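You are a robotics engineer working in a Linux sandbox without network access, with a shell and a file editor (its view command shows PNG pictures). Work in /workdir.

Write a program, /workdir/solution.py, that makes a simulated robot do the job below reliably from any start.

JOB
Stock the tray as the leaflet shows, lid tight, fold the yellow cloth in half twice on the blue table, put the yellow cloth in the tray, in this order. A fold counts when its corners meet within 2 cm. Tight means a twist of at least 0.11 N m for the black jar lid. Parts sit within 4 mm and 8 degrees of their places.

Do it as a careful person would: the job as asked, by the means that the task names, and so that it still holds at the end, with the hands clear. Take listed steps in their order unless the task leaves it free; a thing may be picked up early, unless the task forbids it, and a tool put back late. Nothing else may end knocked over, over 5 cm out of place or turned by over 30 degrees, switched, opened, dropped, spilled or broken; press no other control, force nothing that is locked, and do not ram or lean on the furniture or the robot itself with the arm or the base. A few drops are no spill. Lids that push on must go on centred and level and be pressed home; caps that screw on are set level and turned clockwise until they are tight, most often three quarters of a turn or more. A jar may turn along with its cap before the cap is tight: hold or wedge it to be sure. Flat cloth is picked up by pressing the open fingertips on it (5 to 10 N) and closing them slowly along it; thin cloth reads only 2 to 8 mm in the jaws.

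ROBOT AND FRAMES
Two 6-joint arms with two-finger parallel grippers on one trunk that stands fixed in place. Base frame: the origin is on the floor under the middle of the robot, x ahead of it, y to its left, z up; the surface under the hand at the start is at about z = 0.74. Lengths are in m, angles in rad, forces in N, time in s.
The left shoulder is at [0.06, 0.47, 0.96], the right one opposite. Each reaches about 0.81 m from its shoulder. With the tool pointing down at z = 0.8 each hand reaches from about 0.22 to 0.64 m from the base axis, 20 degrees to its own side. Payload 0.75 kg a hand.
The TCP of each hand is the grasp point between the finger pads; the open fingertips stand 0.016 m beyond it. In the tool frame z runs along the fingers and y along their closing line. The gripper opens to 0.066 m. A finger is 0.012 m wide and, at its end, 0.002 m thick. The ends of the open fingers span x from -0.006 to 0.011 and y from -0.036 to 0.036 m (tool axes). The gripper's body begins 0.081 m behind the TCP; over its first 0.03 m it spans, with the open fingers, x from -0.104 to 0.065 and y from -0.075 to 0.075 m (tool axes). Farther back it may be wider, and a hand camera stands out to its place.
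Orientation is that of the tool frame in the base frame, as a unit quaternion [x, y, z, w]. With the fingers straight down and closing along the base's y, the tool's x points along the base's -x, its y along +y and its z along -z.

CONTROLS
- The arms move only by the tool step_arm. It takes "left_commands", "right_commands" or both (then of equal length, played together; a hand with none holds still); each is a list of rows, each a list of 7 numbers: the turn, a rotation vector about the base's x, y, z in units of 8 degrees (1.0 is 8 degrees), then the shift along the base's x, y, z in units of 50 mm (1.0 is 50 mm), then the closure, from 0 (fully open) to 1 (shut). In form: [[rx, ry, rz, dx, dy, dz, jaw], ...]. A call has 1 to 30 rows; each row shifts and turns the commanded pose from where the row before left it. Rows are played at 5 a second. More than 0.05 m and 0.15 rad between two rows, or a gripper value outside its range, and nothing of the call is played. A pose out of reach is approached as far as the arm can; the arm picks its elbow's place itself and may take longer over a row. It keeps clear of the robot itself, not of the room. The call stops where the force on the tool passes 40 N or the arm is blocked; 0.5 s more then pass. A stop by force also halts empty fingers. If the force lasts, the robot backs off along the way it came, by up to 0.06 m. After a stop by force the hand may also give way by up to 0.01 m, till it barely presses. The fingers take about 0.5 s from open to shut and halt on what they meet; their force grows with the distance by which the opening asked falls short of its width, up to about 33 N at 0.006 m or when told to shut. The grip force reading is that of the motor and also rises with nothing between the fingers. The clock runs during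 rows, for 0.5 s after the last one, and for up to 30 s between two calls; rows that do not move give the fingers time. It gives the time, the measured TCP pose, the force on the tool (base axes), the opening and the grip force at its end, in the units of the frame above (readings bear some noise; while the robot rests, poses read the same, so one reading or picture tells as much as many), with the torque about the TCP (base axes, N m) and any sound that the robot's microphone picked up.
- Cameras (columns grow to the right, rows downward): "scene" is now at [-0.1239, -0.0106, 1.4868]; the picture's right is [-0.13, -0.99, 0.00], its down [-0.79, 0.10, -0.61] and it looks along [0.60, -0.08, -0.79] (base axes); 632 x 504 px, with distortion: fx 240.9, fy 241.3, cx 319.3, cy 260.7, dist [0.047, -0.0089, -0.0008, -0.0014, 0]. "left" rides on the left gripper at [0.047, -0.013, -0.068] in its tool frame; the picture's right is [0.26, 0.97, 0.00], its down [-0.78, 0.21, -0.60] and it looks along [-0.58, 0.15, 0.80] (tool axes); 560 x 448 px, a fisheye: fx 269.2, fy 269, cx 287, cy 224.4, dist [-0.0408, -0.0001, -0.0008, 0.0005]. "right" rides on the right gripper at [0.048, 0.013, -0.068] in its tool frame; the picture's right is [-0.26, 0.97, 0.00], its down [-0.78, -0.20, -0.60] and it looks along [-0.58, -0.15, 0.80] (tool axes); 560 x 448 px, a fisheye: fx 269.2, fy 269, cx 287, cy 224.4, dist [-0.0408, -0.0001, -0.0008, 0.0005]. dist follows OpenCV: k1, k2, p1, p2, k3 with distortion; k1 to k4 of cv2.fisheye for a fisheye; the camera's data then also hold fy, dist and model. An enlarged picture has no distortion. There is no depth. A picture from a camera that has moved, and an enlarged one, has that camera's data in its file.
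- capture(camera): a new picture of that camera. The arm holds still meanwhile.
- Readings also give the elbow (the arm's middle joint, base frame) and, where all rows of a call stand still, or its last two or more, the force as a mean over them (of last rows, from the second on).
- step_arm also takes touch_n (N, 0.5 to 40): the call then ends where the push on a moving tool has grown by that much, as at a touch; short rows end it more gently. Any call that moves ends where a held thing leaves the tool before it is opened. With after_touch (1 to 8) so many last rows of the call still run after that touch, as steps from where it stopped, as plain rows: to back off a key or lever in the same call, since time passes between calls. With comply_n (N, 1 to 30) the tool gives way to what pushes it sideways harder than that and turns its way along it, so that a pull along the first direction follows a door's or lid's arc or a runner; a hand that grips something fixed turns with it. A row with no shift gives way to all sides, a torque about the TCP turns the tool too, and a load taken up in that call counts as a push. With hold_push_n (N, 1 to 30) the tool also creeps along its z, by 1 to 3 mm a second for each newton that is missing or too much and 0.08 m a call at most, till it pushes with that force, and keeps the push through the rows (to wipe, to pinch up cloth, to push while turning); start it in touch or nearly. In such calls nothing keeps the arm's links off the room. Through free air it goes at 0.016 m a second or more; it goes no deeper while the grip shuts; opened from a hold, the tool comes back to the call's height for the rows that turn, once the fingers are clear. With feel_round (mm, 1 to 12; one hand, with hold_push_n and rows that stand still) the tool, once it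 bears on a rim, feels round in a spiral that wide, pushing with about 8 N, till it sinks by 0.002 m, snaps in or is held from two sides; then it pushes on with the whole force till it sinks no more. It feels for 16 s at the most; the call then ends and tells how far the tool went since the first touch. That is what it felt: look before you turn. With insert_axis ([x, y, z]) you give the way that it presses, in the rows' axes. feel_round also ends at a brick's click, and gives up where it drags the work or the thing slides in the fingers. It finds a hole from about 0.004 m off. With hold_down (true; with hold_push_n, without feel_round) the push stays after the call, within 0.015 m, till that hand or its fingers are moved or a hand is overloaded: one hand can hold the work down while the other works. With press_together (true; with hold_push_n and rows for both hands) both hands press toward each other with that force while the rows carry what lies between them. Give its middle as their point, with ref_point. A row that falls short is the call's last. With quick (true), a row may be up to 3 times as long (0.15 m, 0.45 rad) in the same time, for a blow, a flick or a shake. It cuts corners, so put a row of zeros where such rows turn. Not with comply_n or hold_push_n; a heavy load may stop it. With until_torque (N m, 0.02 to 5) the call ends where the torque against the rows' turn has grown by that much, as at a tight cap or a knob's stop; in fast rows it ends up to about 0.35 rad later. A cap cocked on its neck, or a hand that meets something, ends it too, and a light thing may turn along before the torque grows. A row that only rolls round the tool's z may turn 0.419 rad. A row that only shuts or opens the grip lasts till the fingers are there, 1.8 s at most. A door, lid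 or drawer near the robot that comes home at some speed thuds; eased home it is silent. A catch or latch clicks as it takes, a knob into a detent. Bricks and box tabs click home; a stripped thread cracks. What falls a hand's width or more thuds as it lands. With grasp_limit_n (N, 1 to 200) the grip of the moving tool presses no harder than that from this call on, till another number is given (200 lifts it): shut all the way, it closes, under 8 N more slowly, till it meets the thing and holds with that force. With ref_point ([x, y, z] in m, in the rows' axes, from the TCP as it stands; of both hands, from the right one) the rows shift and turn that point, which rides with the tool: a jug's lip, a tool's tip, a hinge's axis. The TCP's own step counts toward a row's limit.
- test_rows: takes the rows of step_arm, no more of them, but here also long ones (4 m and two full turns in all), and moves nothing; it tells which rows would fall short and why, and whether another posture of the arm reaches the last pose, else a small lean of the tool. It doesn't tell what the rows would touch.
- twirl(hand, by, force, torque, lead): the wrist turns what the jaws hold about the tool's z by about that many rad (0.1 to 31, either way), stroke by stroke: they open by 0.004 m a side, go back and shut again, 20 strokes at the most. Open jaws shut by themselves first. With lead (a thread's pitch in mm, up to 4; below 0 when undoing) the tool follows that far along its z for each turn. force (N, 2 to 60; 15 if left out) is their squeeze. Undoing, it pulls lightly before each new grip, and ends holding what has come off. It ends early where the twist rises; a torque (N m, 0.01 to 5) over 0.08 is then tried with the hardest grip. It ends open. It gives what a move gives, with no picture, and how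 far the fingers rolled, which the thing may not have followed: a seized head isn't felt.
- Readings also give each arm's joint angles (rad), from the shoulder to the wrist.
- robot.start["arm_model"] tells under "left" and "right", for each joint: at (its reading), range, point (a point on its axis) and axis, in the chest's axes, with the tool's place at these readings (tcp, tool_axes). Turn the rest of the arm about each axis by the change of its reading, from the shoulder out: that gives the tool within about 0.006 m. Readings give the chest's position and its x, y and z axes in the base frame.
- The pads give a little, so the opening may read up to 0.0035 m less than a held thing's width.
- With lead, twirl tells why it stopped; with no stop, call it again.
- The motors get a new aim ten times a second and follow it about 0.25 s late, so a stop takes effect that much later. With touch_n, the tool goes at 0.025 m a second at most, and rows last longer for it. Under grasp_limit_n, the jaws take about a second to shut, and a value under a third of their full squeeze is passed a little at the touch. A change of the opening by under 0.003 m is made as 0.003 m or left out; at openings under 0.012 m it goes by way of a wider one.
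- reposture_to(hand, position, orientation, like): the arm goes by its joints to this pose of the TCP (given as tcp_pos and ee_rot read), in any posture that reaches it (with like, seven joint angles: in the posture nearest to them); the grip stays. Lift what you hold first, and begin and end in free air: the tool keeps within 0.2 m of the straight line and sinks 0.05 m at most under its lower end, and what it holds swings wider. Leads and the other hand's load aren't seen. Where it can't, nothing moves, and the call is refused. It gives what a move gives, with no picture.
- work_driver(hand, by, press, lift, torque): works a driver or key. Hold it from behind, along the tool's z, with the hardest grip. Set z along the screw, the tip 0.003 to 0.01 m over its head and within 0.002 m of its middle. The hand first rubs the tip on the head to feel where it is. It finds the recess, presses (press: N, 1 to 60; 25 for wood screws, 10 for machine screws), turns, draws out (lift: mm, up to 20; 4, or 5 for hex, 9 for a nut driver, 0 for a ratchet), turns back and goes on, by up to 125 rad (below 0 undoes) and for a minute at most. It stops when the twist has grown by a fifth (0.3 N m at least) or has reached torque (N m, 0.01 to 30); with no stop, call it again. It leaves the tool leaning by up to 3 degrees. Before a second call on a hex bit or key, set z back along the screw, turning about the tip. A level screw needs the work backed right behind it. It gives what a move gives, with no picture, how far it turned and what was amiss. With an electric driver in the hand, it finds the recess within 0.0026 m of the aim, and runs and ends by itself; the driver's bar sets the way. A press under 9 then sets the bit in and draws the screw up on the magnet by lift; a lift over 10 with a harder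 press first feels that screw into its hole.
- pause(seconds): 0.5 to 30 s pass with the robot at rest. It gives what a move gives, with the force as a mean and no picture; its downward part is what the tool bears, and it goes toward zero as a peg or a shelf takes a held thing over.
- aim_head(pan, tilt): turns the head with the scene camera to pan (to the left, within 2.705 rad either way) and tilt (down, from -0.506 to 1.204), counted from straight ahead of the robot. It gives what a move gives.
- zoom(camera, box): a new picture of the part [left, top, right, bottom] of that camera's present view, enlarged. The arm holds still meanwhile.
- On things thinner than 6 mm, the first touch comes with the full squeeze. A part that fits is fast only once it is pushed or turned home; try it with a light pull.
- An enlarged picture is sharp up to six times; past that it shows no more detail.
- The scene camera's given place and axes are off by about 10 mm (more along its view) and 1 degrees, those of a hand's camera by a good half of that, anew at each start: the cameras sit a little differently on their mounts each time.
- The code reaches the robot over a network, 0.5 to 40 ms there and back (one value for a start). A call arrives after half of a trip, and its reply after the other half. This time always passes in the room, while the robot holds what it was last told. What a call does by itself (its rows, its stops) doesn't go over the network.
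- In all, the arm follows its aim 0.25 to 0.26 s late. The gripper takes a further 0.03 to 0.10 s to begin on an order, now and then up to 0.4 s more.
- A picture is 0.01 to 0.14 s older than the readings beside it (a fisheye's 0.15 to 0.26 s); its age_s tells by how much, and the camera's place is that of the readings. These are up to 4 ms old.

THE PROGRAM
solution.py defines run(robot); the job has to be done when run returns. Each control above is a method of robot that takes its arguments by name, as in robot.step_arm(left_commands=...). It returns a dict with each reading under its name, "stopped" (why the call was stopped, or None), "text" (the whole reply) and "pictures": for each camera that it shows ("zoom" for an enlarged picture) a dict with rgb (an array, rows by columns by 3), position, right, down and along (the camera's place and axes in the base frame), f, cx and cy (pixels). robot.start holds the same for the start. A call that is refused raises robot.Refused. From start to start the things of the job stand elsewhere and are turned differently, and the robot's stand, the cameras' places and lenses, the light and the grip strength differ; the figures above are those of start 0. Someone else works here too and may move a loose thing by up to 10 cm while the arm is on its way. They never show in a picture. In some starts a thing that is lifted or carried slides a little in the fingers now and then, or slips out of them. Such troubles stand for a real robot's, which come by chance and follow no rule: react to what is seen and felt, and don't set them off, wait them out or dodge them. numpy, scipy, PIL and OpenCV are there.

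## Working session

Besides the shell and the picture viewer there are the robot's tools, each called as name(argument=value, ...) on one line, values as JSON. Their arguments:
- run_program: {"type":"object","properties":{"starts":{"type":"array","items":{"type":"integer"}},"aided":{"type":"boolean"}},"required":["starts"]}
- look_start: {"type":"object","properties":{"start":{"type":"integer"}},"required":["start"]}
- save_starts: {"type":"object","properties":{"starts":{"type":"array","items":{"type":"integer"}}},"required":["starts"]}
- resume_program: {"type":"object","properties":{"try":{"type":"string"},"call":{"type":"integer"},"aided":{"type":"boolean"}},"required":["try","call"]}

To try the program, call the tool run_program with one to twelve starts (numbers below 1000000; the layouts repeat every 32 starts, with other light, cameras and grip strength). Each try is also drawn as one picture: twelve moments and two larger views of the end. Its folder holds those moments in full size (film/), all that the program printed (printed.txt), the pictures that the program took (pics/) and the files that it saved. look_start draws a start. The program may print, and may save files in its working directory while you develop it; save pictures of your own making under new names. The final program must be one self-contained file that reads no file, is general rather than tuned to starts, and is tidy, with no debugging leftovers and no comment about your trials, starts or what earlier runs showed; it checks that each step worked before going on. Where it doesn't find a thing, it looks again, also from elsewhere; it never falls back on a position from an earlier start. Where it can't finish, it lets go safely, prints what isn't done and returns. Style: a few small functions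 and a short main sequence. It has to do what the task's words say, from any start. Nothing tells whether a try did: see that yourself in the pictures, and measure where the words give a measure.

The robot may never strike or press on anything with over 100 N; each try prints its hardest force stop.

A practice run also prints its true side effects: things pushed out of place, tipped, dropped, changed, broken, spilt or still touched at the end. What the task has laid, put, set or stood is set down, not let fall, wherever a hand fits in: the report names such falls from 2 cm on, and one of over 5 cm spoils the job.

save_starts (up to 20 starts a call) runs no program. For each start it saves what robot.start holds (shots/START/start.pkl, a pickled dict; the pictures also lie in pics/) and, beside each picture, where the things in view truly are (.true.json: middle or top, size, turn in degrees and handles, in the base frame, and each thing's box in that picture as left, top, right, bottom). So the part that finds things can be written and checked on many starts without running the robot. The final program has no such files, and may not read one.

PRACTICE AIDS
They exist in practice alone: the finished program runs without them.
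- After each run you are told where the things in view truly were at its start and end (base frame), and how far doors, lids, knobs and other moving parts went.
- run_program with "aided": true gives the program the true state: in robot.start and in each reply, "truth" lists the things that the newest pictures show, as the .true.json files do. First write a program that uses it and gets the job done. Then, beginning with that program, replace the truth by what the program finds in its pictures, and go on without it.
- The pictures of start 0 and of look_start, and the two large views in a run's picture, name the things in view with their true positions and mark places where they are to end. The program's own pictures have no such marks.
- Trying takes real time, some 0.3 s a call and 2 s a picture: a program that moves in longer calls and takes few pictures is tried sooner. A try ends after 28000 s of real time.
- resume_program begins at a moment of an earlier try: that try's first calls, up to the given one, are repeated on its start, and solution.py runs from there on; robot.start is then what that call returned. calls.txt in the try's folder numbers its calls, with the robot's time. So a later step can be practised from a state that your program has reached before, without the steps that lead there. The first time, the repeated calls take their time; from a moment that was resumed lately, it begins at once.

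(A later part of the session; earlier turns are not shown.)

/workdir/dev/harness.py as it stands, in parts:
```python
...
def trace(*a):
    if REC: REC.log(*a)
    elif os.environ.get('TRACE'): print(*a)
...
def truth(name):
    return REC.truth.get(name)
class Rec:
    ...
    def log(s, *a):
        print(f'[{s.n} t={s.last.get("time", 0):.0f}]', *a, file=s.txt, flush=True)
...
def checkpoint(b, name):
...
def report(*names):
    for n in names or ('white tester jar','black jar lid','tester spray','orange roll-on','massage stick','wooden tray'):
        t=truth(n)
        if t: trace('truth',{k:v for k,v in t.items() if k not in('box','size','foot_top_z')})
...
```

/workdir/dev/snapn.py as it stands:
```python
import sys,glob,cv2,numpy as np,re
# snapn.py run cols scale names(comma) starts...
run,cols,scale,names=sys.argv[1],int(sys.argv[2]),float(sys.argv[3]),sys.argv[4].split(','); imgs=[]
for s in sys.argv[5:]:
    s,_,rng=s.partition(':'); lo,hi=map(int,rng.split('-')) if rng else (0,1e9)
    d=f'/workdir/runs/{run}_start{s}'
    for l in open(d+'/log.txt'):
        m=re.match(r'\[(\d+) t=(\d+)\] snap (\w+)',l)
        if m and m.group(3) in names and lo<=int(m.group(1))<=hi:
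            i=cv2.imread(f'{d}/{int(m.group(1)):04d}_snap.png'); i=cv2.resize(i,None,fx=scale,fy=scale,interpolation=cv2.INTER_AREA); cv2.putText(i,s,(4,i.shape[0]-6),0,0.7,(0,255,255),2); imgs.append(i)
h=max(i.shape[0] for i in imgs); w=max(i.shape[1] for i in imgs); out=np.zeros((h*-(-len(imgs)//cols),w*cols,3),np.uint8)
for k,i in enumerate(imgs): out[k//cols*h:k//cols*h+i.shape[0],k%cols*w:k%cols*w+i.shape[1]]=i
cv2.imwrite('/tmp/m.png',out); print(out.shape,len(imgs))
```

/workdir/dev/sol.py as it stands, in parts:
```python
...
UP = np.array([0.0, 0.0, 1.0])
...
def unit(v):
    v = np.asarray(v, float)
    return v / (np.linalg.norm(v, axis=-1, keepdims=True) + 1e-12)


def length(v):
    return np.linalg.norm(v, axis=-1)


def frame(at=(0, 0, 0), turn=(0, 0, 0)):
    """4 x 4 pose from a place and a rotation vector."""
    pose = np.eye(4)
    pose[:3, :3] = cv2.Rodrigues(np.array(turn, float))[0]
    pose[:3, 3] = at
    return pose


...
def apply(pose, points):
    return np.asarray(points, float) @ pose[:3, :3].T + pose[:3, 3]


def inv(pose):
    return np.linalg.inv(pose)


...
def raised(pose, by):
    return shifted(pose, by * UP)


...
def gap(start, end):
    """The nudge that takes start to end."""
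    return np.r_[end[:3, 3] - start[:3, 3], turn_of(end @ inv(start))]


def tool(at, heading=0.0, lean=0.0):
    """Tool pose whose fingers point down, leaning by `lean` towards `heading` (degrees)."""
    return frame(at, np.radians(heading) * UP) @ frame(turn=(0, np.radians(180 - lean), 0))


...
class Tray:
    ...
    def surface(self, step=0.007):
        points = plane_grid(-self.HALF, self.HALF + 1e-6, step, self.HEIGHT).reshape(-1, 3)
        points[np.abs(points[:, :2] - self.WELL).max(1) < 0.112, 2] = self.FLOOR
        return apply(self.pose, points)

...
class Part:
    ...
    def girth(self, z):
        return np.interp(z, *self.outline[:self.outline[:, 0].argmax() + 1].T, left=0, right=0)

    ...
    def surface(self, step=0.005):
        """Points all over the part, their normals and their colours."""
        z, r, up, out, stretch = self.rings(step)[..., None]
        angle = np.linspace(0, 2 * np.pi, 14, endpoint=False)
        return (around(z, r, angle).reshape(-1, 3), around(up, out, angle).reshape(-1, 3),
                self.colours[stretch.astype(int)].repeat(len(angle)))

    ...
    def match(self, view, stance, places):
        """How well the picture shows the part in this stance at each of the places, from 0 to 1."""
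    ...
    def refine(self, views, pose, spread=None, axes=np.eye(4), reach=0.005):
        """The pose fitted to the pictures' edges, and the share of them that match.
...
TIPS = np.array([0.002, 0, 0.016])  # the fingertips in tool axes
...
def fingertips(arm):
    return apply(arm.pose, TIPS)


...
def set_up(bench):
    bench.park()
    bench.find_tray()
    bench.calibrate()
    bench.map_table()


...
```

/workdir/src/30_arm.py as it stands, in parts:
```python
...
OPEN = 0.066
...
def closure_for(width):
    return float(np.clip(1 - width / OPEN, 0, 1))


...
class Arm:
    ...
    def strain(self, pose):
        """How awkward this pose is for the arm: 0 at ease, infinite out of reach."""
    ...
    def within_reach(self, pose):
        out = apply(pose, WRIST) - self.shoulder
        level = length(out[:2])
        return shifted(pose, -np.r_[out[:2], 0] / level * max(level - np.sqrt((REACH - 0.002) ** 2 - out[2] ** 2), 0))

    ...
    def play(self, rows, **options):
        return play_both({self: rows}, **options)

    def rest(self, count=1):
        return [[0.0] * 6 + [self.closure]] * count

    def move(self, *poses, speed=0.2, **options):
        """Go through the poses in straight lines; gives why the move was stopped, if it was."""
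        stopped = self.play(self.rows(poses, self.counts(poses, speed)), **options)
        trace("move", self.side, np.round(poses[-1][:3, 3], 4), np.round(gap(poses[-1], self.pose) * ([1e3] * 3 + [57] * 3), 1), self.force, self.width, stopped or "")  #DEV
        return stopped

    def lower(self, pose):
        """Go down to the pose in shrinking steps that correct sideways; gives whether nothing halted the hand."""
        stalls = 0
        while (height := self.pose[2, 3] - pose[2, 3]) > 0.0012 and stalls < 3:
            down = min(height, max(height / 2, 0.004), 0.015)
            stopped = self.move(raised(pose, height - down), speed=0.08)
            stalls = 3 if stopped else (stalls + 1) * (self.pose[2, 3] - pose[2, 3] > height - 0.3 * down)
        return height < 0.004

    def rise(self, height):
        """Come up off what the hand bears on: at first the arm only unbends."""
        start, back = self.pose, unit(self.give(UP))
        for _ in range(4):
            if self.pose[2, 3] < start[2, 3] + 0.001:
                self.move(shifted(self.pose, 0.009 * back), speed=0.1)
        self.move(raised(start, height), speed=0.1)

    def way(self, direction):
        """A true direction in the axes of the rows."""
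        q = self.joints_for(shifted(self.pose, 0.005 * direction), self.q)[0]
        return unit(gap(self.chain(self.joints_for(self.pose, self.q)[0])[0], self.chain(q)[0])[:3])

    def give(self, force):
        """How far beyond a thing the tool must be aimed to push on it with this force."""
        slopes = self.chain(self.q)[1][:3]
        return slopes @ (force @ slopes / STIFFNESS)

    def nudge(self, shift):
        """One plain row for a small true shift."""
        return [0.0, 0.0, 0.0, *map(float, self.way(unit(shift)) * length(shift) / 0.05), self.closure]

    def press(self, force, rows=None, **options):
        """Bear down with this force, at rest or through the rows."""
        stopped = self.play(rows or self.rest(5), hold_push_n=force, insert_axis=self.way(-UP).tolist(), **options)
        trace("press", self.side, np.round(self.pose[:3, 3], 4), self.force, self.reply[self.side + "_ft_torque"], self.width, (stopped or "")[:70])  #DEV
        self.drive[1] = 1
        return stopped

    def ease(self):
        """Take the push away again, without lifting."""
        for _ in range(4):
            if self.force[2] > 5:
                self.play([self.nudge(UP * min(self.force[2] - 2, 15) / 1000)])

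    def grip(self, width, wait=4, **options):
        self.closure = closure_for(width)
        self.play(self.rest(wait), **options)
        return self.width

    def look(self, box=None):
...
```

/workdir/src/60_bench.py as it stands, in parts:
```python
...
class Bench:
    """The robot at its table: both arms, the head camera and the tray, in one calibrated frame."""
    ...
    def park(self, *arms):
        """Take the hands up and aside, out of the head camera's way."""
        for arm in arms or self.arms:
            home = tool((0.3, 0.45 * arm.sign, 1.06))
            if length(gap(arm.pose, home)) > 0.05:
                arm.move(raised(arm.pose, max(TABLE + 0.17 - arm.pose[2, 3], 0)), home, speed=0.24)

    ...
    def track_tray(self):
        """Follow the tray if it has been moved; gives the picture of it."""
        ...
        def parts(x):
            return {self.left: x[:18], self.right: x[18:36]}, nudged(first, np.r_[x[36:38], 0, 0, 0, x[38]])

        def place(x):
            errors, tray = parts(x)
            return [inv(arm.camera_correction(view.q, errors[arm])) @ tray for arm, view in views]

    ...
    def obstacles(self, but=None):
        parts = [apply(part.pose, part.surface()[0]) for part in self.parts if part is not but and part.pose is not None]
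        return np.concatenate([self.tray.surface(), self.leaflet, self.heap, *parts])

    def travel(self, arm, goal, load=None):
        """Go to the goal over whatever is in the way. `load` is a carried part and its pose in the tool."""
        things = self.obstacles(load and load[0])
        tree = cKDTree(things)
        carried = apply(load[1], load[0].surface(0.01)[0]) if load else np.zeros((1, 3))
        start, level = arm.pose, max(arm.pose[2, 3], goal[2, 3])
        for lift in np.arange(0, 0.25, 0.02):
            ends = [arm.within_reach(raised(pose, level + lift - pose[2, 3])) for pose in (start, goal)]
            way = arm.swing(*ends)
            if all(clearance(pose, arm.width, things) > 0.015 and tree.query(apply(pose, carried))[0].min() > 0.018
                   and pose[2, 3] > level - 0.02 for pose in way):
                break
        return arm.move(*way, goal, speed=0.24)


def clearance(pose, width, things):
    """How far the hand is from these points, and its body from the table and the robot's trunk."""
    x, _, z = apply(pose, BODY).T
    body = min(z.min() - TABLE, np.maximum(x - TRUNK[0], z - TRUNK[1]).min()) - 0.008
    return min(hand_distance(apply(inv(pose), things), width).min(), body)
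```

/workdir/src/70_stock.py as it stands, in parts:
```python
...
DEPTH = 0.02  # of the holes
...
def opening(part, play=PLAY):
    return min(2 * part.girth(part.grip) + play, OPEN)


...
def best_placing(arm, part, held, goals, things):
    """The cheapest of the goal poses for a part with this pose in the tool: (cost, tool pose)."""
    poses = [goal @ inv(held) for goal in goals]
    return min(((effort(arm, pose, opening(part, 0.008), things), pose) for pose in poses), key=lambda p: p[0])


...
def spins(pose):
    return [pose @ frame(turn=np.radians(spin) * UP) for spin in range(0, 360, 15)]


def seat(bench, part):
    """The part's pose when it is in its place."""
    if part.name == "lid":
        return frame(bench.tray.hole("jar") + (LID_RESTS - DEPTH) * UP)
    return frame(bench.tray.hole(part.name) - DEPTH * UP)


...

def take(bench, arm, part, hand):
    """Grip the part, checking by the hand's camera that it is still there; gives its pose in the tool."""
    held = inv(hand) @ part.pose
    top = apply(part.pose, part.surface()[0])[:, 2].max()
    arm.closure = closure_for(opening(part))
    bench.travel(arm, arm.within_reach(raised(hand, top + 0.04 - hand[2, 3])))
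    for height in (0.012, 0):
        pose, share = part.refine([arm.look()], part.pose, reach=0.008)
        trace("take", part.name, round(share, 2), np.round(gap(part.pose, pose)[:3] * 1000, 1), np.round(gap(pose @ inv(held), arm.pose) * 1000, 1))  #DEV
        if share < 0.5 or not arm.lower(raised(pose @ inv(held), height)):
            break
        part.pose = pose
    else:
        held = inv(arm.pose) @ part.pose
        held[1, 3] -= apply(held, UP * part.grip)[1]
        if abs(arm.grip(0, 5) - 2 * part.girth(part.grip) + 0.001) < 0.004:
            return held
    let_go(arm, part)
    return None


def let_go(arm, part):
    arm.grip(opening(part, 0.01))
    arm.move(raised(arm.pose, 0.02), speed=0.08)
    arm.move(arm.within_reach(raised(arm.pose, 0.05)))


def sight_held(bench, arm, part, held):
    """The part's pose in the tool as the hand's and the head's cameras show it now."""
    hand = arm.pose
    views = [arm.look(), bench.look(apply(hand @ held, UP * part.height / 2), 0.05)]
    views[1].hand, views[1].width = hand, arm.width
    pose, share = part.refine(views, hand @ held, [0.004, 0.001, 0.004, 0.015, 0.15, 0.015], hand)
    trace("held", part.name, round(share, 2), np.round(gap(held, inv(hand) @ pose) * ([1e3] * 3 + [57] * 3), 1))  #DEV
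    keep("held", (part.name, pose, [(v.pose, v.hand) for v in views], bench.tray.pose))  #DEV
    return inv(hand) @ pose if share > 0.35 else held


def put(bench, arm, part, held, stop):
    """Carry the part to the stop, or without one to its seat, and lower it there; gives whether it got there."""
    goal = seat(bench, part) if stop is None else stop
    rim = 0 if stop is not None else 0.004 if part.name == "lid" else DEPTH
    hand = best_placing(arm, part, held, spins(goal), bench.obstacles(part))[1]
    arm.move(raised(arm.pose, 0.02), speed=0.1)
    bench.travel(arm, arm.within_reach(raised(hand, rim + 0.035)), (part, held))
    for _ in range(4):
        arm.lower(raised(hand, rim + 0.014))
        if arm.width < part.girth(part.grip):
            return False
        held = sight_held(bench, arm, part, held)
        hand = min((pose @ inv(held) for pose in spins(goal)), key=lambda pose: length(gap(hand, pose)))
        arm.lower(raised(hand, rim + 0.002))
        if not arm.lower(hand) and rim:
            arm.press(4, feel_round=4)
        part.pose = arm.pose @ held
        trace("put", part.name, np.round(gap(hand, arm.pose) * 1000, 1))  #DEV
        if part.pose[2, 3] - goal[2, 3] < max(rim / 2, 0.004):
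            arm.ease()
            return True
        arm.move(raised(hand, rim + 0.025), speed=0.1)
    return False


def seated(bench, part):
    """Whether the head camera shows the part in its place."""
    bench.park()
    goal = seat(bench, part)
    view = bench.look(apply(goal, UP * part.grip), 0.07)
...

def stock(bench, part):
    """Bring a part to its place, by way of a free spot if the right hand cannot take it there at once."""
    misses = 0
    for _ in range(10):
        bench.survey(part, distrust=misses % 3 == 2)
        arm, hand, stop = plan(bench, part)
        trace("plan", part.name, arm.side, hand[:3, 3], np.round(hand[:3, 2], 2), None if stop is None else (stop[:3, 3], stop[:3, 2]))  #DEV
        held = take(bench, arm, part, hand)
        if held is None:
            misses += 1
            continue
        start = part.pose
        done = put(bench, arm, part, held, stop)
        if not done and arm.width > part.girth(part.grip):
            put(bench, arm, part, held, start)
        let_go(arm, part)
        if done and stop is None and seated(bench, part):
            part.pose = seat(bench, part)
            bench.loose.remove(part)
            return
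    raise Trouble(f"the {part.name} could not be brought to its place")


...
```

View /tmp/m.png

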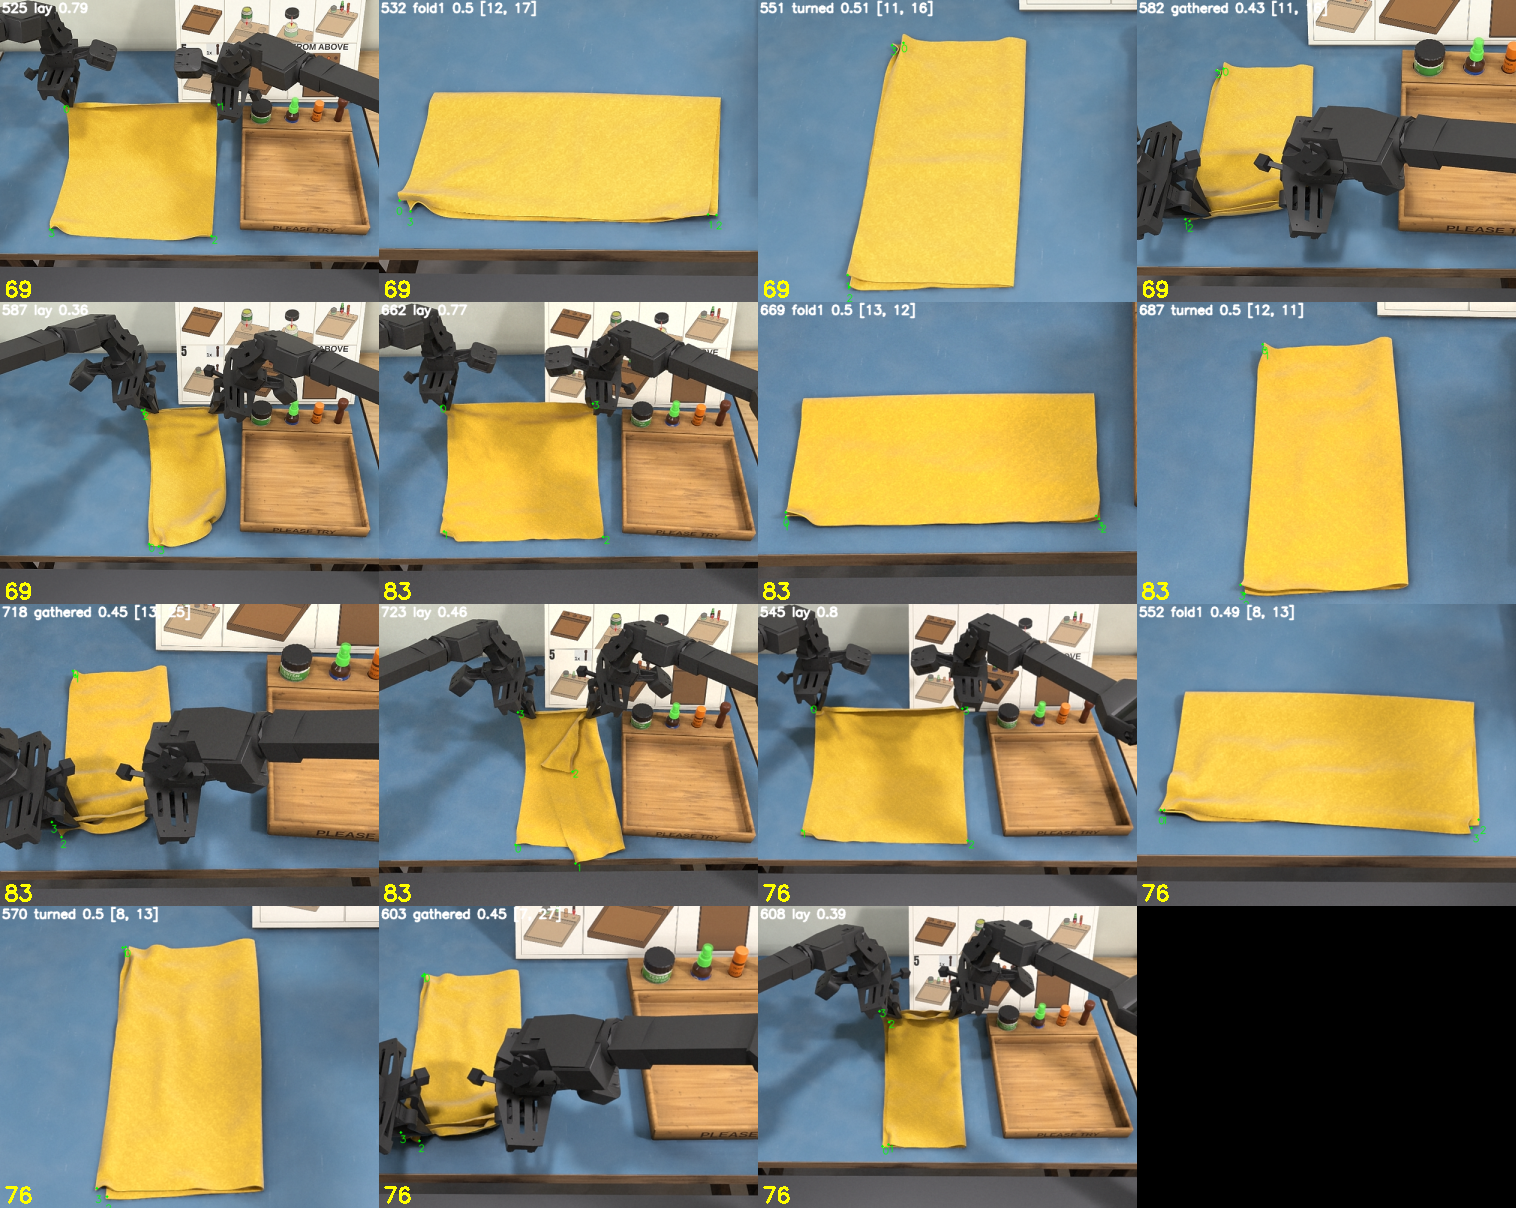

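```bash
cd /workdir && cat > dev/bite.py <<'EOF'
import sys,glob,re,numpy as np
from numpy import array
np.set_printoptions(precision=0,suppress=True,linewidth=200)
rows=[]
for run in sys.argv[1:]:
  for d in sorted(glob.glob(f'/workdir/runs/{run}_*')):
    lay=held=None
    for l in open(d+'/log.txt'):
        m=re.match(r'\[(\d+) t=(\d+)\] snap (\w+) \((\[\[.*?\]\]), ([\d.]+)\) \[[^\]]*\] (.*)',l)
        if not m: continue
        name,c,h=m.group(3),np.array(eval(m.group(4)))*1000,eval(m.group(6))
        if name=='lay': lay=(c,h)
        if name=='held': held=(c,h)
        if name=='fold1' and lay and held and len(lay[1])==2 and len(held[1])==2:
            c0,h0=lay; top=np.argsort(-c0[:,2])[:2]; bot=[k for k in range(4) if k not in top]
            top=sorted(top,key=lambda k:-c0[k,1]); bot=sorted(bot,key=lambda k:-c0[k,1])
            v=c0[bot[0]]-c0[bot[1]]; v[2]=0; v/=np.linalg.norm(v); u=np.array([v[1],-v[0],0]); R=np.array([u,v,[0,0,1]])
            s=d.split('/')[-1]
            for i in (0,1):
                tip=h0[i][1]*1000; free=R@(tip-c0[bot[i]]); at=R@(held[1][i][1]*1000-c[bot[i]]); out=R@(c[top[i]]-c[bot[i]]); moved=R@(c[bot[i]]-c0[bot[i]])
                rows.append([i,*free,*at,*out,h0[i][2]*1000]); s+=f'  {"LR"[i]} w{h0[i][2]*1000:.1f} free{free} at{at} out{out}'
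            print(s); lay=None
r=np.array(rows); np.set_printoptions(precision=1)
for i in (0,1):
    q=r[r[:,0]==i]; print(len(q),'mean',np.median(q,0),'sd',q.std(0))
    spring=q[:,4]-q[:,7]; L=q[:,1]+0.6*q[:,3]; print(' spring',spring.mean().round(1),spring.std().round(1),'corr free',np.corrcoef(L,spring)[0,1].round(2),np.polyfit(L,spring,1)[0].round(2),'corr z',np.corrcoef(q[:,9],spring)[0,1].round(2))
EOF
python3 dev/bite.py 032 033 039
```

```text
032_start0  L w1.8 free[236.  -3. 106.] at[12. -8.  9.] out[-3.  3. 13.]  R w1.8 free[235.  14. 111.] at[14.  9.  9.] out[11. 11.  6.]
032_start1  L w1.7 free[248.   1.  96.] at[  0. -14.   2.] out[-6. -1.  4.]  R w2.3 free[235.  20. 111.] at[12. 13.  7.] out[8. 9. 7.]
032_start11  L w2.2 free[235. -25. 105.] at[  9. -16.   9.] out[-3. -3.  9.]  R w1.6 free[263.   7. 109.] at[ 1. 16. 12.] out[-2. 14. 13.]
032_start13  L w1.9 free[244.  -6. 108.] at[  9. -10.   9.] out[  3. -15.  12.]  R w1.9 free[250.  16. 110.] at[ 9. 15. 10.] out[-1. -1. 11.]
032_start14  L w2.0 free[238. -35. 111.] at[ 20. -17.   8.] out[ 6. -7. 15.]  R w1.6 free[250.  -6. 107.] at[ 1. 16. 10.] out[-6. 20. 10.]
032_start18  L w2.0 free[241.   9.  93.] at[10. -8. -2.] out[-0.  4. -2.]  R w2.0 free[248.  20. 110.] at[18. 14. 10.] out[-2.  7. 15.]
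032_start19  L w2.0 free[254. -13. 111.] at[ 12. -10.   8.] out[ 1. -0.  9.]  R w1.4 free[234.  -1. 112.] at[ 7.  5. 11.] out[-1.  4. 12.]
032_start2  L w1.6 free[247.   7.  96.] at[ 6. -1.  5.] out[-2. 10.  6.]  R w2.0 free[250.  10. 108.] at[ 5. 15. 11.] out[-1.  5. 15.]
032_start3  L w2.0 free[337.   9.  84.] at[ 12. -12.  10.] out[ -5. -12.   8.]  R w1.8 free[339.  28.  67.] at[19. 12. 10.] out[18. -8.  5.]
032_start4  L w2.0 free[237. -13. 107.] at[ 10. -10.   7.] out[ 9. -6.  2.]  R w1.9 free[240.   5. 105.] at[7. 8. 7.] out[0. 0. 1.]
032_start5  L w1.6 free[251.   1. 105.] at[12. -9. 10.] out[4. 5. 9.]  R w2.0 free[251.  23. 109.] at[ 9. 16.  8.] out[1. 8. 2.]
033_start10  L w2.7 free[248. -10. 103.] at[ 19. -13.   5.] out[6. 1. 1.]  R w1.5 free[247.  10. 107.] at[19. 16. 13.] out[ 0.  5. 16.]
033_start11  L w1.8 free[245. -15.  90.] at[ 10. -15.   1.] out[5. 4. 3.]  R w1.8 free[258.   7. 110.] at[-0. 21. 11.] out[-1. 20.  6.]
033_start15  L w1.8 free[257. -10. 107.] at[29. -7. 11.] out[ 9.  2. 22.]  R w1.5 free[262.  -3. 107.] at[18.  6.  6.] out[3. 4. 8.]
033_start16  L w1.8 free[237. -18. 108.] at[18. -8.  9.] out[ 0.  0. 11.]  R w1.8 free[250.   4. 109.] at[ 5. 13. 10.] out[-5.  8. 17.]
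033_start20  L w2.0 free[264.  -7. 109.] at[ 17. -12.  10.] out[ 6. -3.  4.]  R w2.0 free[258.  12. 106.] at[24.  7.  8.] out[13. -3.  7.]
033_start4  L w2.0 free[234.  -5. 108.] at[11. -3. 10.] out[ 9. 10. 20.]  R w1.6 free[237.   2. 109.] at[ 3. 12. 11.] out[-2.  6.  7.]
033_start6  L w1.9 free[253.  -9. 109.] at[18. -7. 10.] out[ 9.  5. 14.]  R w1.5 free[252.   6. 110.] at[ 7. 14. 11.] out[0. 6. 7.]
033_start7  L w1.8 free[246. -12. 108.] at[20. -7.  6.] out[ 2. -2.  7.]  R w2.0 free[254.   2. 101.] at[15. 10. -1.] out[4. 4. 8.]
033_start9  L w1.8 free[251. -21.  96.] at[ 19. -12.   0.] out[ 6.  5. -6.]  R w1.8 free[249.  -2. 112.] at[ 8.  6. 10.] out[-2.  7. 18.]
039_start66  L w1.6 free[241. -25. 105.] at[ 23. -15.   7.] out[ 5. -5. 14.]  R w1.9 free[233. -17.  95.] at[2. 5. 2.] out[ -6. -11.  10.]
039_start67  L w1.9 free[241. -12. 109.] at[24. -9.  8.] out[9. 4. 6.]  R w1.5 free[250.   6. 113.] at[15. 12.  9.] out[-2.  9. 12.]
039_start69  L w2.1 free[234.  -7.  95.] at[18. -0.  4.] out[10. 13.  2.]  R w1.4 free[247.   4.  97.] at[ 4. 11.  4.] out[-4.  8.  8.]
039_start76  L w1.8 free[226.  -5.  93.] at[12. -7. -2.] out[ 3.  5. -5.]  R w1.8 free[243.  12. 108.] at[ 1. 11. 10.] out[-10.   7.   2.]
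039_start82  L w1.8 free[240.  -3. 108.] at[17. -9.  7.] out[ 9.  2. 14.]  R w1.6 free[261.  17. 102.] at[ 9. 21.  9.] out[-1.  9.  3.]
039_start83  L w1.8 free[232.  12.  88.] at[ 11. -11.  -1.] out[-2. -3. 13.]  R w1.6 free[237.  21. 108.] at[15. 11.  8.] out[-3.  4. 11.]
039_start85  L w1.9 free[241. -17. 103.] at[27. -9.  3.] out[5. 1. 5.]  R w1.9 free[236.  -4. 102.] at[9. 5. 9.] out[-2.  0. 14.]
039_start91  L w2.2 free[228.  -8. 103.] at[  8. -11.  11.] out[-7. -0.  9.]  R w1.5 free[244.   6. 106.] at[-0.  7.  5.] out[-2.  3.  9.]
28 mean [  0.  241.1  -8.5 105.   12.4  -9.6   7.5   4.4   0.9   8.5   1.9] sd [ 0.  19.6 10.6  7.5  6.5  4.   4.   5.   6.1  6.6  0.2]
 spring 11.7 5.2 corr free 0.23 0.06 corr z 0.16
28 mean [  1.  249.3   6.6 108.    8.3  11.8   9.5  -1.1   6.    8.5   1.8] sd [ 0.  19.1  9.7  8.6  6.6  4.5  3.   5.9  6.6  4.6  0.2]
 spring 9.0 5.2 corr free -0.2 -0.07 corr z 0.37
```

```bash
cd /workdir && for s in 66 67 69 72 75 76 79 82 83 85 87 91; do echo "== $s: $(grep -c 'snap spread' runs/039_start$s/log.txt) steps; $(grep 'done stock the stick' runs/039_start$s/log.txt | cut -d']' -f1) $(grep 'snap fold1' runs/039_start$s/log.txt | cut -d']' -f1 | tr '\n' ' ')"; done; grep -h "\] step\|\] chord\|\] apart\|trouble" runs/039_start87/log.txt | cut -c1-140; python3 dev/snapn.py 039 4 0.6 spread 87
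```

```text
== 66: 6 steps; [468 t=547 [632 t=791 
== 67: 7 steps; [424 t=519 [592 t=790 
== 69: 10 steps; [446 t=486 [532 t=609 
== 72: 5 steps; [759 t=797 
== 75: 0 steps;  
== 76: 4 steps; [447 t=497 [552 t=651 
== 79: 0 steps;  
== 82: 3 steps; [388 t=460 [467 t=583 
== 83: 9 steps; [441 t=508 [669 t=859 
== 85: 4 steps; [307 t=337 [425 t=507 
== 87: 16 steps; [359 t=375 
== 91: 4 steps; [353 t=396 [459 t=569 
[360 t=375] step 0.27 end 0.155 0.009 -164
[360 t=375] chord 11 None None
[379 t=402] step 0.41 end 0.095 0.019 -150
[379 t=402] chord 6.8 [array([0.356, 0.066, 0.742])] (np.float64(1.7254296177862387), 3)
[394 t=425] apart 0.319 45
[400 t=442] step 0.62 end 0.315 0.011 -144
[400 t=442] chord 11 None None
[421 t=478] step 0.32 end 0.19 0.022 179
[421 t=478] chord 11 None None
[444 t=516] step 0.47 end 0.099 0.014 -146
[444 t=516] chord 5.5 [array([0.313, 0.119, 0.742])] (1, 3)
[459 t=535] apart 0.323 57
[465 t=552] step 0.53 end 0.259 0.011 -140
[465 t=552] chord 11 None None
[486 t=590] step 0.26 end 0.081 0.019 -140
[486 t=590] chord 11 None None
[510 t=624] step 0.29 end 0.099 0.01 -144
[510 t=624] chord 10.8 [array([0.4275, 0.1282, 0.742 ])] (1, np.float64(4.801239162151707))
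[526 t=643] apart 0.236 43
[532 t=658] step 0.47 end 0.259 0.022 156
[532 t=658] chord 11 None None
[552 t=691] step 0.35 end 0.176 0.032 -141
[552 t=691] chord 9.9 [array([0.3657, 0.1474, 0.742 ])] (1, np.float64(3.618600084374915))
[568 t=715] apart 0.264 54
[574 t=731] step 0.73 end 0.294 0.032 -158
[574 t=731] chord 11 None None
[595 t=763] step 0.41 end 0.1 0.03 174
[595 t=763] chord 11 None None
[617 t=799] step 0.35 end 0.12 0.028 -180
[617 t=799] chord 9.8 [array([0.3571, 0.1269, 0.742 ])] (1, np.float64(2.725240868563387))
[633 t=823] apart 0.287 51
[639 t=838] step 0.59 end 0.309 0.016 -141
[639 t=838] chord 10.8 [array([0.3886, 0.1288, 0.742 ]), array([ 0.5705, -0.0737,  0.742 ])] (np.float64(5.311580119889902), np.float64(1.25
[672 t=882] apart 0.248 -37
[678 t=901] step 0.82 end 0.297 0.015 -171
[678 t=901] chord 11 None None
[698 t=932] step 0.25 end 0.114 0.016 -145
[698 t=932] chord 10.3 [array([0.4186, 0.1325, 0.742 ])] (1, np.float64(5.392267092026491))
[715 t=952] apart 0.241 44
[719 t=964] trouble the cloth could not be spread out
[720 t=964] snap trouble ([[0.579, 0.24, 0.77], [0.423, 0.109, 0.747], [0.573, 0.024, 0.755], [0.523, 0.005, 0.741]], 0.36) [205, 173, 55, 2
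(1208, 1516, 3) 16
```

View /tmp/m.png

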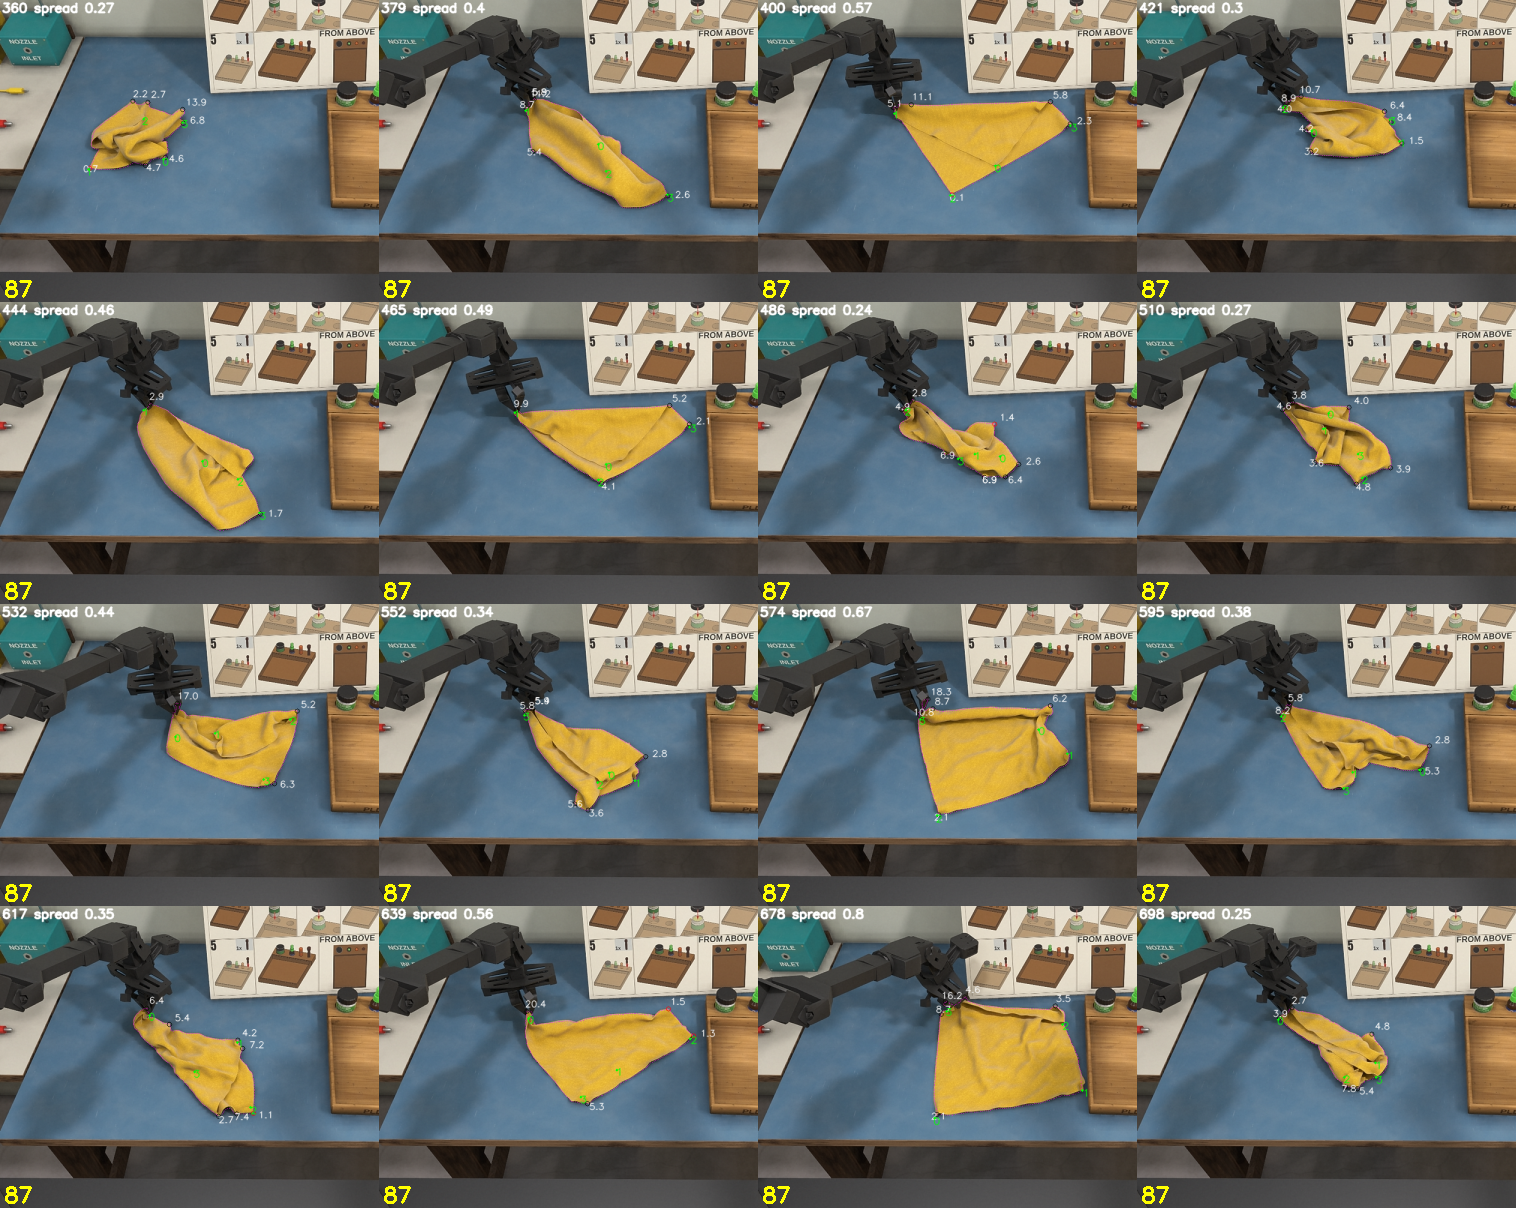

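```bash
cd /workdir && python3 - <<'EOF'
import re
p='src/30_arm.py'; s=open(p).read()
old=s[s.index("    def lower(self, pose):"):s.index("    def rise(self, height):")]
new='''    def lower(self, pose):
        """Go down to the pose in shrinking steps that correct sideways; gives whether nothing halted the hand."""
        stalls = 0
        while (height := self.pose[2, 3] - pose[2, 3]) > 0.0012 and stalls < 3:
            down, push = min(height, max(height / 2, 0.004), 0.015), self.force[2]
            stopped = self.move(raised(pose, height - down), speed=0.08)
            stalled = self.pose[2, 3] - pose[2, 3] > height - 0.3 * down
            stalls = 3 if stopped or stalled and self.force[2] > max(push, 0) + 10 else (stalls + 1) * stalled
        return height < 0.004

'''
s=s.replace(old,new)
old=s[s.index("    def nudge(self, shift):"):s.index("    def grip(self, width")]
new='''    def press(self, force, rows=None, **options):
        """Bear down with this force, at rest or through the rows; being soft, the arm is aimed aslant for it."""
        axis = self.way(-UP) if "feel_round" in options else unit(self.give(-UP))
        stopped = self.play(rows or self.rest(5), hold_push_n=force, insert_axis=axis.tolist(), **options)
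        trace("press", self.side, np.round(self.pose[:3, 3], 4), self.force, self.reply[self.side + "_ft_torque"], self.width, (stopped or "")[:70])  #DEV
        self.drive[1] = 1
        return stopped

    def ease(self):
        """Take the push away again, without lifting."""
        for _ in range(4):
            if self.force[2] > 5:
                self.play([[0.0, 0.0, 0.0, *map(float, self.give(UP * min(self.force[2] - 2, 12)) / 0.05), self.closure]])

'''
s=s.replace(old,new); open(p,'w').write(s)

p='src/70_stock.py'; s=open(p).read()
old=s[s.index("def take(bench, arm, part, hand):"):s.index("def let_go(")]
new='''def approach(bench, arm, part, hand, width):
    """Bring the hand to this pose at the part, following it by the hand's camera; gives whether it is still there."""
    held, top = inv(hand) @ part.pose, apply(part.pose, part.surface()[0])[:, 2].max()
    arm.closure = closure_for(width)
    bench.travel(arm, arm.within_reach(raised(hand, max(top + 0.04 - hand[2, 3], 0.03))))
    for height in (0.012, 0):
        pose, share = part.refine([arm.look()], part.pose, reach=0.008)
        trace("take", part.name, round(share, 2), np.round(gap(part.pose, pose)[:3] * 1000, 1), np.round(gap(pose @ inv(held), arm.pose) * 1000, 1))  #DEV
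        if share < 0.42 or not arm.lower(raised(pose @ inv(held), height)):
            return False
        part.pose = pose
    return True


def take(bench, arm, part, hand):
    """Grip the part; gives its pose in the tool, or None if the hand has missed it."""
    if approach(bench, arm, part, hand, opening(part)):
        held = inv(arm.pose) @ part.pose
        held[1, 3] -= apply(held, UP * part.grip)[1]
        if abs(arm.grip(0, 5) - 2 * part.girth(part.grip) + 0.001) < 0.004:
            return held
    let_go(arm, part)
    return None


'''
s=s.replace(old,new)
old=s[s.index("def sight_held("):s.index("def stock(bench, part):")]
new='''def sight_held(bench, arm, part, held):
    """The part's pose in the tool as the hand's and the head's cameras show it now: it may have slid down."""
    hand = arm.pose
    views = [arm.look(), bench.look(apply(hand @ held, UP * part.height / 2), 0.06)]
    views[1].hand, views[1].width = hand, arm.width
    best = (0.35, held)
    for slide in np.arange(0, 0.03, 0.007):
        if best[0] < 0.6:
            pose, share = part.refine(views, raised(hand @ held, -slide), [0.004, 0.001, 0.004, 0.015, 0.15, 0.015], hand)
            trace("held", part.name, slide, round(share, 2), np.round(gap(held, inv(hand) @ pose) * ([1e3] * 3 + [57] * 3), 1))  #DEV
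            best = max(best, (share - 2 * slide, inv(hand) @ pose), key=lambda b: b[0])
    return best[1]


def put(bench, arm, part, held, stop):
    """Carry the part to the stop, or without one to its seat, and lower it there; gives whether it got there."""
    goal = seat(bench, part) if stop is None else stop
    rim = 0 if stop is not None else 0.004 if part.name == "lid" else DEPTH
    hand = best_placing(arm, part, held, spins(goal), bench.obstacles(part))[1]
    arm.move(raised(arm.pose, 0.02), speed=0.1)
    bench.travel(arm, arm.within_reach(raised(hand, rim + 0.04)), (part, held))
    for _ in range(4):
        arm.lower(raised(hand, rim + 0.022))
        if arm.width < part.girth(part.grip):
            return False
        held = sight_held(bench, arm, part, held)
        hand = min((pose @ inv(held) for pose in spins(goal)), key=lambda pose: length(gap(hand, pose)))
        free = arm.lower(raised(hand, rim + 0.002)) and arm.lower(hand)
        if rim and not free:
            arm.press(4, feel_round=4)
        part.pose = arm.pose @ held
        trace("put", part.name, np.round(gap(hand, arm.pose) * 1000, 1))  #DEV
        if not rim or part.pose[2, 3] - goal[2, 3] < max(rim / 2, 0.004):
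            arm.ease()
            return True
        arm.move(raised(hand, rim + 0.03), speed=0.1)
    return False


def seated(bench, part):
    """Whether the head camera shows the part in its place."""
    bench.park()
    bench.track_tray()
    goal = seat(bench, part)
    view = bench.look(apply(goal, UP * part.grip), 0.07)
    pose, share = part.refine([view], goal, [0.002, 0.002, 0.002, 0.05, 0.05, 1e-3])
    trace("seated", part.name, round(share, 2), np.round(gap(goal, pose) * ([1e3] * 3 + [57] * 3), 1), part.match(view, frame(), goal[None, :3, 3]))  #DEV
    return share > (0.75 if part.name == "lid" else 0.45)


'''
s=s.replace(old,new); open(p,'w').write(s)
p='src/60_bench.py'; s=open(p).read()
s=s.replace("tree.query(apply(pose, carried))[0].min() > 0.018","tree.query(apply(pose, carried))[0].min() > 0.022"); open(p,'w').write(s)
EOF
grep -n "nudge(" src/*.py | grep -v nudged; grep -h "\] held" runs/039_*/log.txt | awk '{print $4,$5}' | sort | awk '{a[$1]=a[$1]" "$2} END{for(k in a) print k,a[k]}'
cat > exp/lid.py <<'EOF'
VARIANT={'limit':950}
def stroke(bench, arm, lid, height, width):
    things, best = bench.obstacles(lid), []
    for lean in (0, 8, 16, 24, 32):
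        poses = []
        for heading in range(170, -180, -10):
            toe = TIPS + (np.clip(lean / 800, 0, 0.007), 0, 0)
            pose = tool(apply(lid.pose, UP * height), heading, lean) @ frame(-toe if height > 0.01 else -TIPS * [0, 0, 1])
            fits = arm.strain(pose) < np.inf and clearance(pose, width, things) > 0.002
            poses = poses + [pose] if fits else []
            best = max(best, poses, key=len)
        if len(best) > 9:
            break
    return best[max(len(best) // 2 - 9, 0):][:19]
def state(b,name,arm,start):
    tw=np.array(arm.reply['right_ft_torque']); b.look(apply(b.tray.pose,(0.06,0.04,0.03)),0.12); j,l,t=truth('white tester jar'),truth('black jar lid'),truth('wooden tray')
    trace('S',name,'twist',round(tw[2],2),round(-tw@arm.pose[:3,2],2),'F',arm.force,'moved',np.round(1000*(fingertips(arm)-start),1),'w',arm.width,'jar',j['yaw'],'lid',l['yaw'],l['centre'][2],'tray',t['centre'][:2],t['yaw'])
def tighten(bench, lid):
    arm, turned = bench.right, 0
    palm = VARIANT['palm']
    while turned < 950:
        poses = stroke(bench, arm, lid, 0.016 if palm else 0.007, 0.03 if palm else OPEN)
        ok = approach(bench, arm, lid, poses[0], 0.03) if palm else take(bench, arm, lid, poses[0]) is not None
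        turned += 10 * len(poses) - 10
        if not ok:
            trace('missed'); arm.move(raised(arm.pose,0.04)); bench.park(); bench.track_tray(); continue
        force = palm or 0.5*arm.reply['right_grip_force']
        start=fingertips(arm); trace('stroke',len(poses),round(np.degrees(np.arccos(-poses[0][2,2]))),force)
        arm.press(force); state(bench,'pressed',arm,start)
        axis = frame(lid.pose[:3, 3])
        count=int((len(poses)-1)*10/8)
        turns = [axis @ frame(turn=np.radians(-(len(poses)-1)*10*k/count) * UP) @ inv(axis) @ arm.pose for k in range(1, count+1)]
        rows=arm.rows(turns, [1] * len(turns))
        st=arm.press(force, rows)
        state(bench,'turned '+(st or '')[:30],arm,start)
        sunk=fingertips(arm)[2]
        arm.ease()
        if palm: arm.rise(0.02)
        else: let_go(arm, lid)
        lid.pose[2,3]=seat(bench,lid)[2,3]-0.005*min(turned/540,1)
def run(robot):
    robot=Rec(robot); b=Bench(robot); set_up(b)
    k=int(abs(robot.start['right_tcp_pos'][0])*1e4+abs(robot.start['left_tcp_pos'][1])*1e4)%3
    VARIANT['palm']=(0,16,24)[k]; trace('variant',VARIANT)
    for part in b.parts[:2]: stock(b,part)
    checkpoint(b,'lid'); tighten(b,b.parts[1]); b.park(); b.look(apply(b.tray.pose,(0.06,0.04,0.03)),0.12); report()
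EOF
python3 build.py exp/lid.py && echo built
```

```text
jar  0.38 0.39 0.4 0.41 0.42 0.42 0.44 0.44 0.45 0.49 0.49 0.55 0.63 0.68 0.74 0.76 0.8 0.81 0.84 0.84 0.85 0.85 0.85 0.86 0.87 0.89 0.89
roll-on  0.58 0.6 0.63 0.68 0.68 0.7 0.73 0.73 0.74 0.8
lid  0.26 0.41 0.43 0.45 0.46 0.46 0.61 0.72 0.72 0.77 0.81 0.83 0.85 0.89 0.89
spray  0.39 0.41 0.42 0.43 0.5 0.65 0.66 0.68 0.69 0.69 0.74 0.76 0.79 0.79 0.8
stick  0.59 0.65 0.66 0.67 0.68 0.7 0.7 0.71 0.73 0.76 0.78 0.79 0.79 0.81 0.84 0.97
built
```

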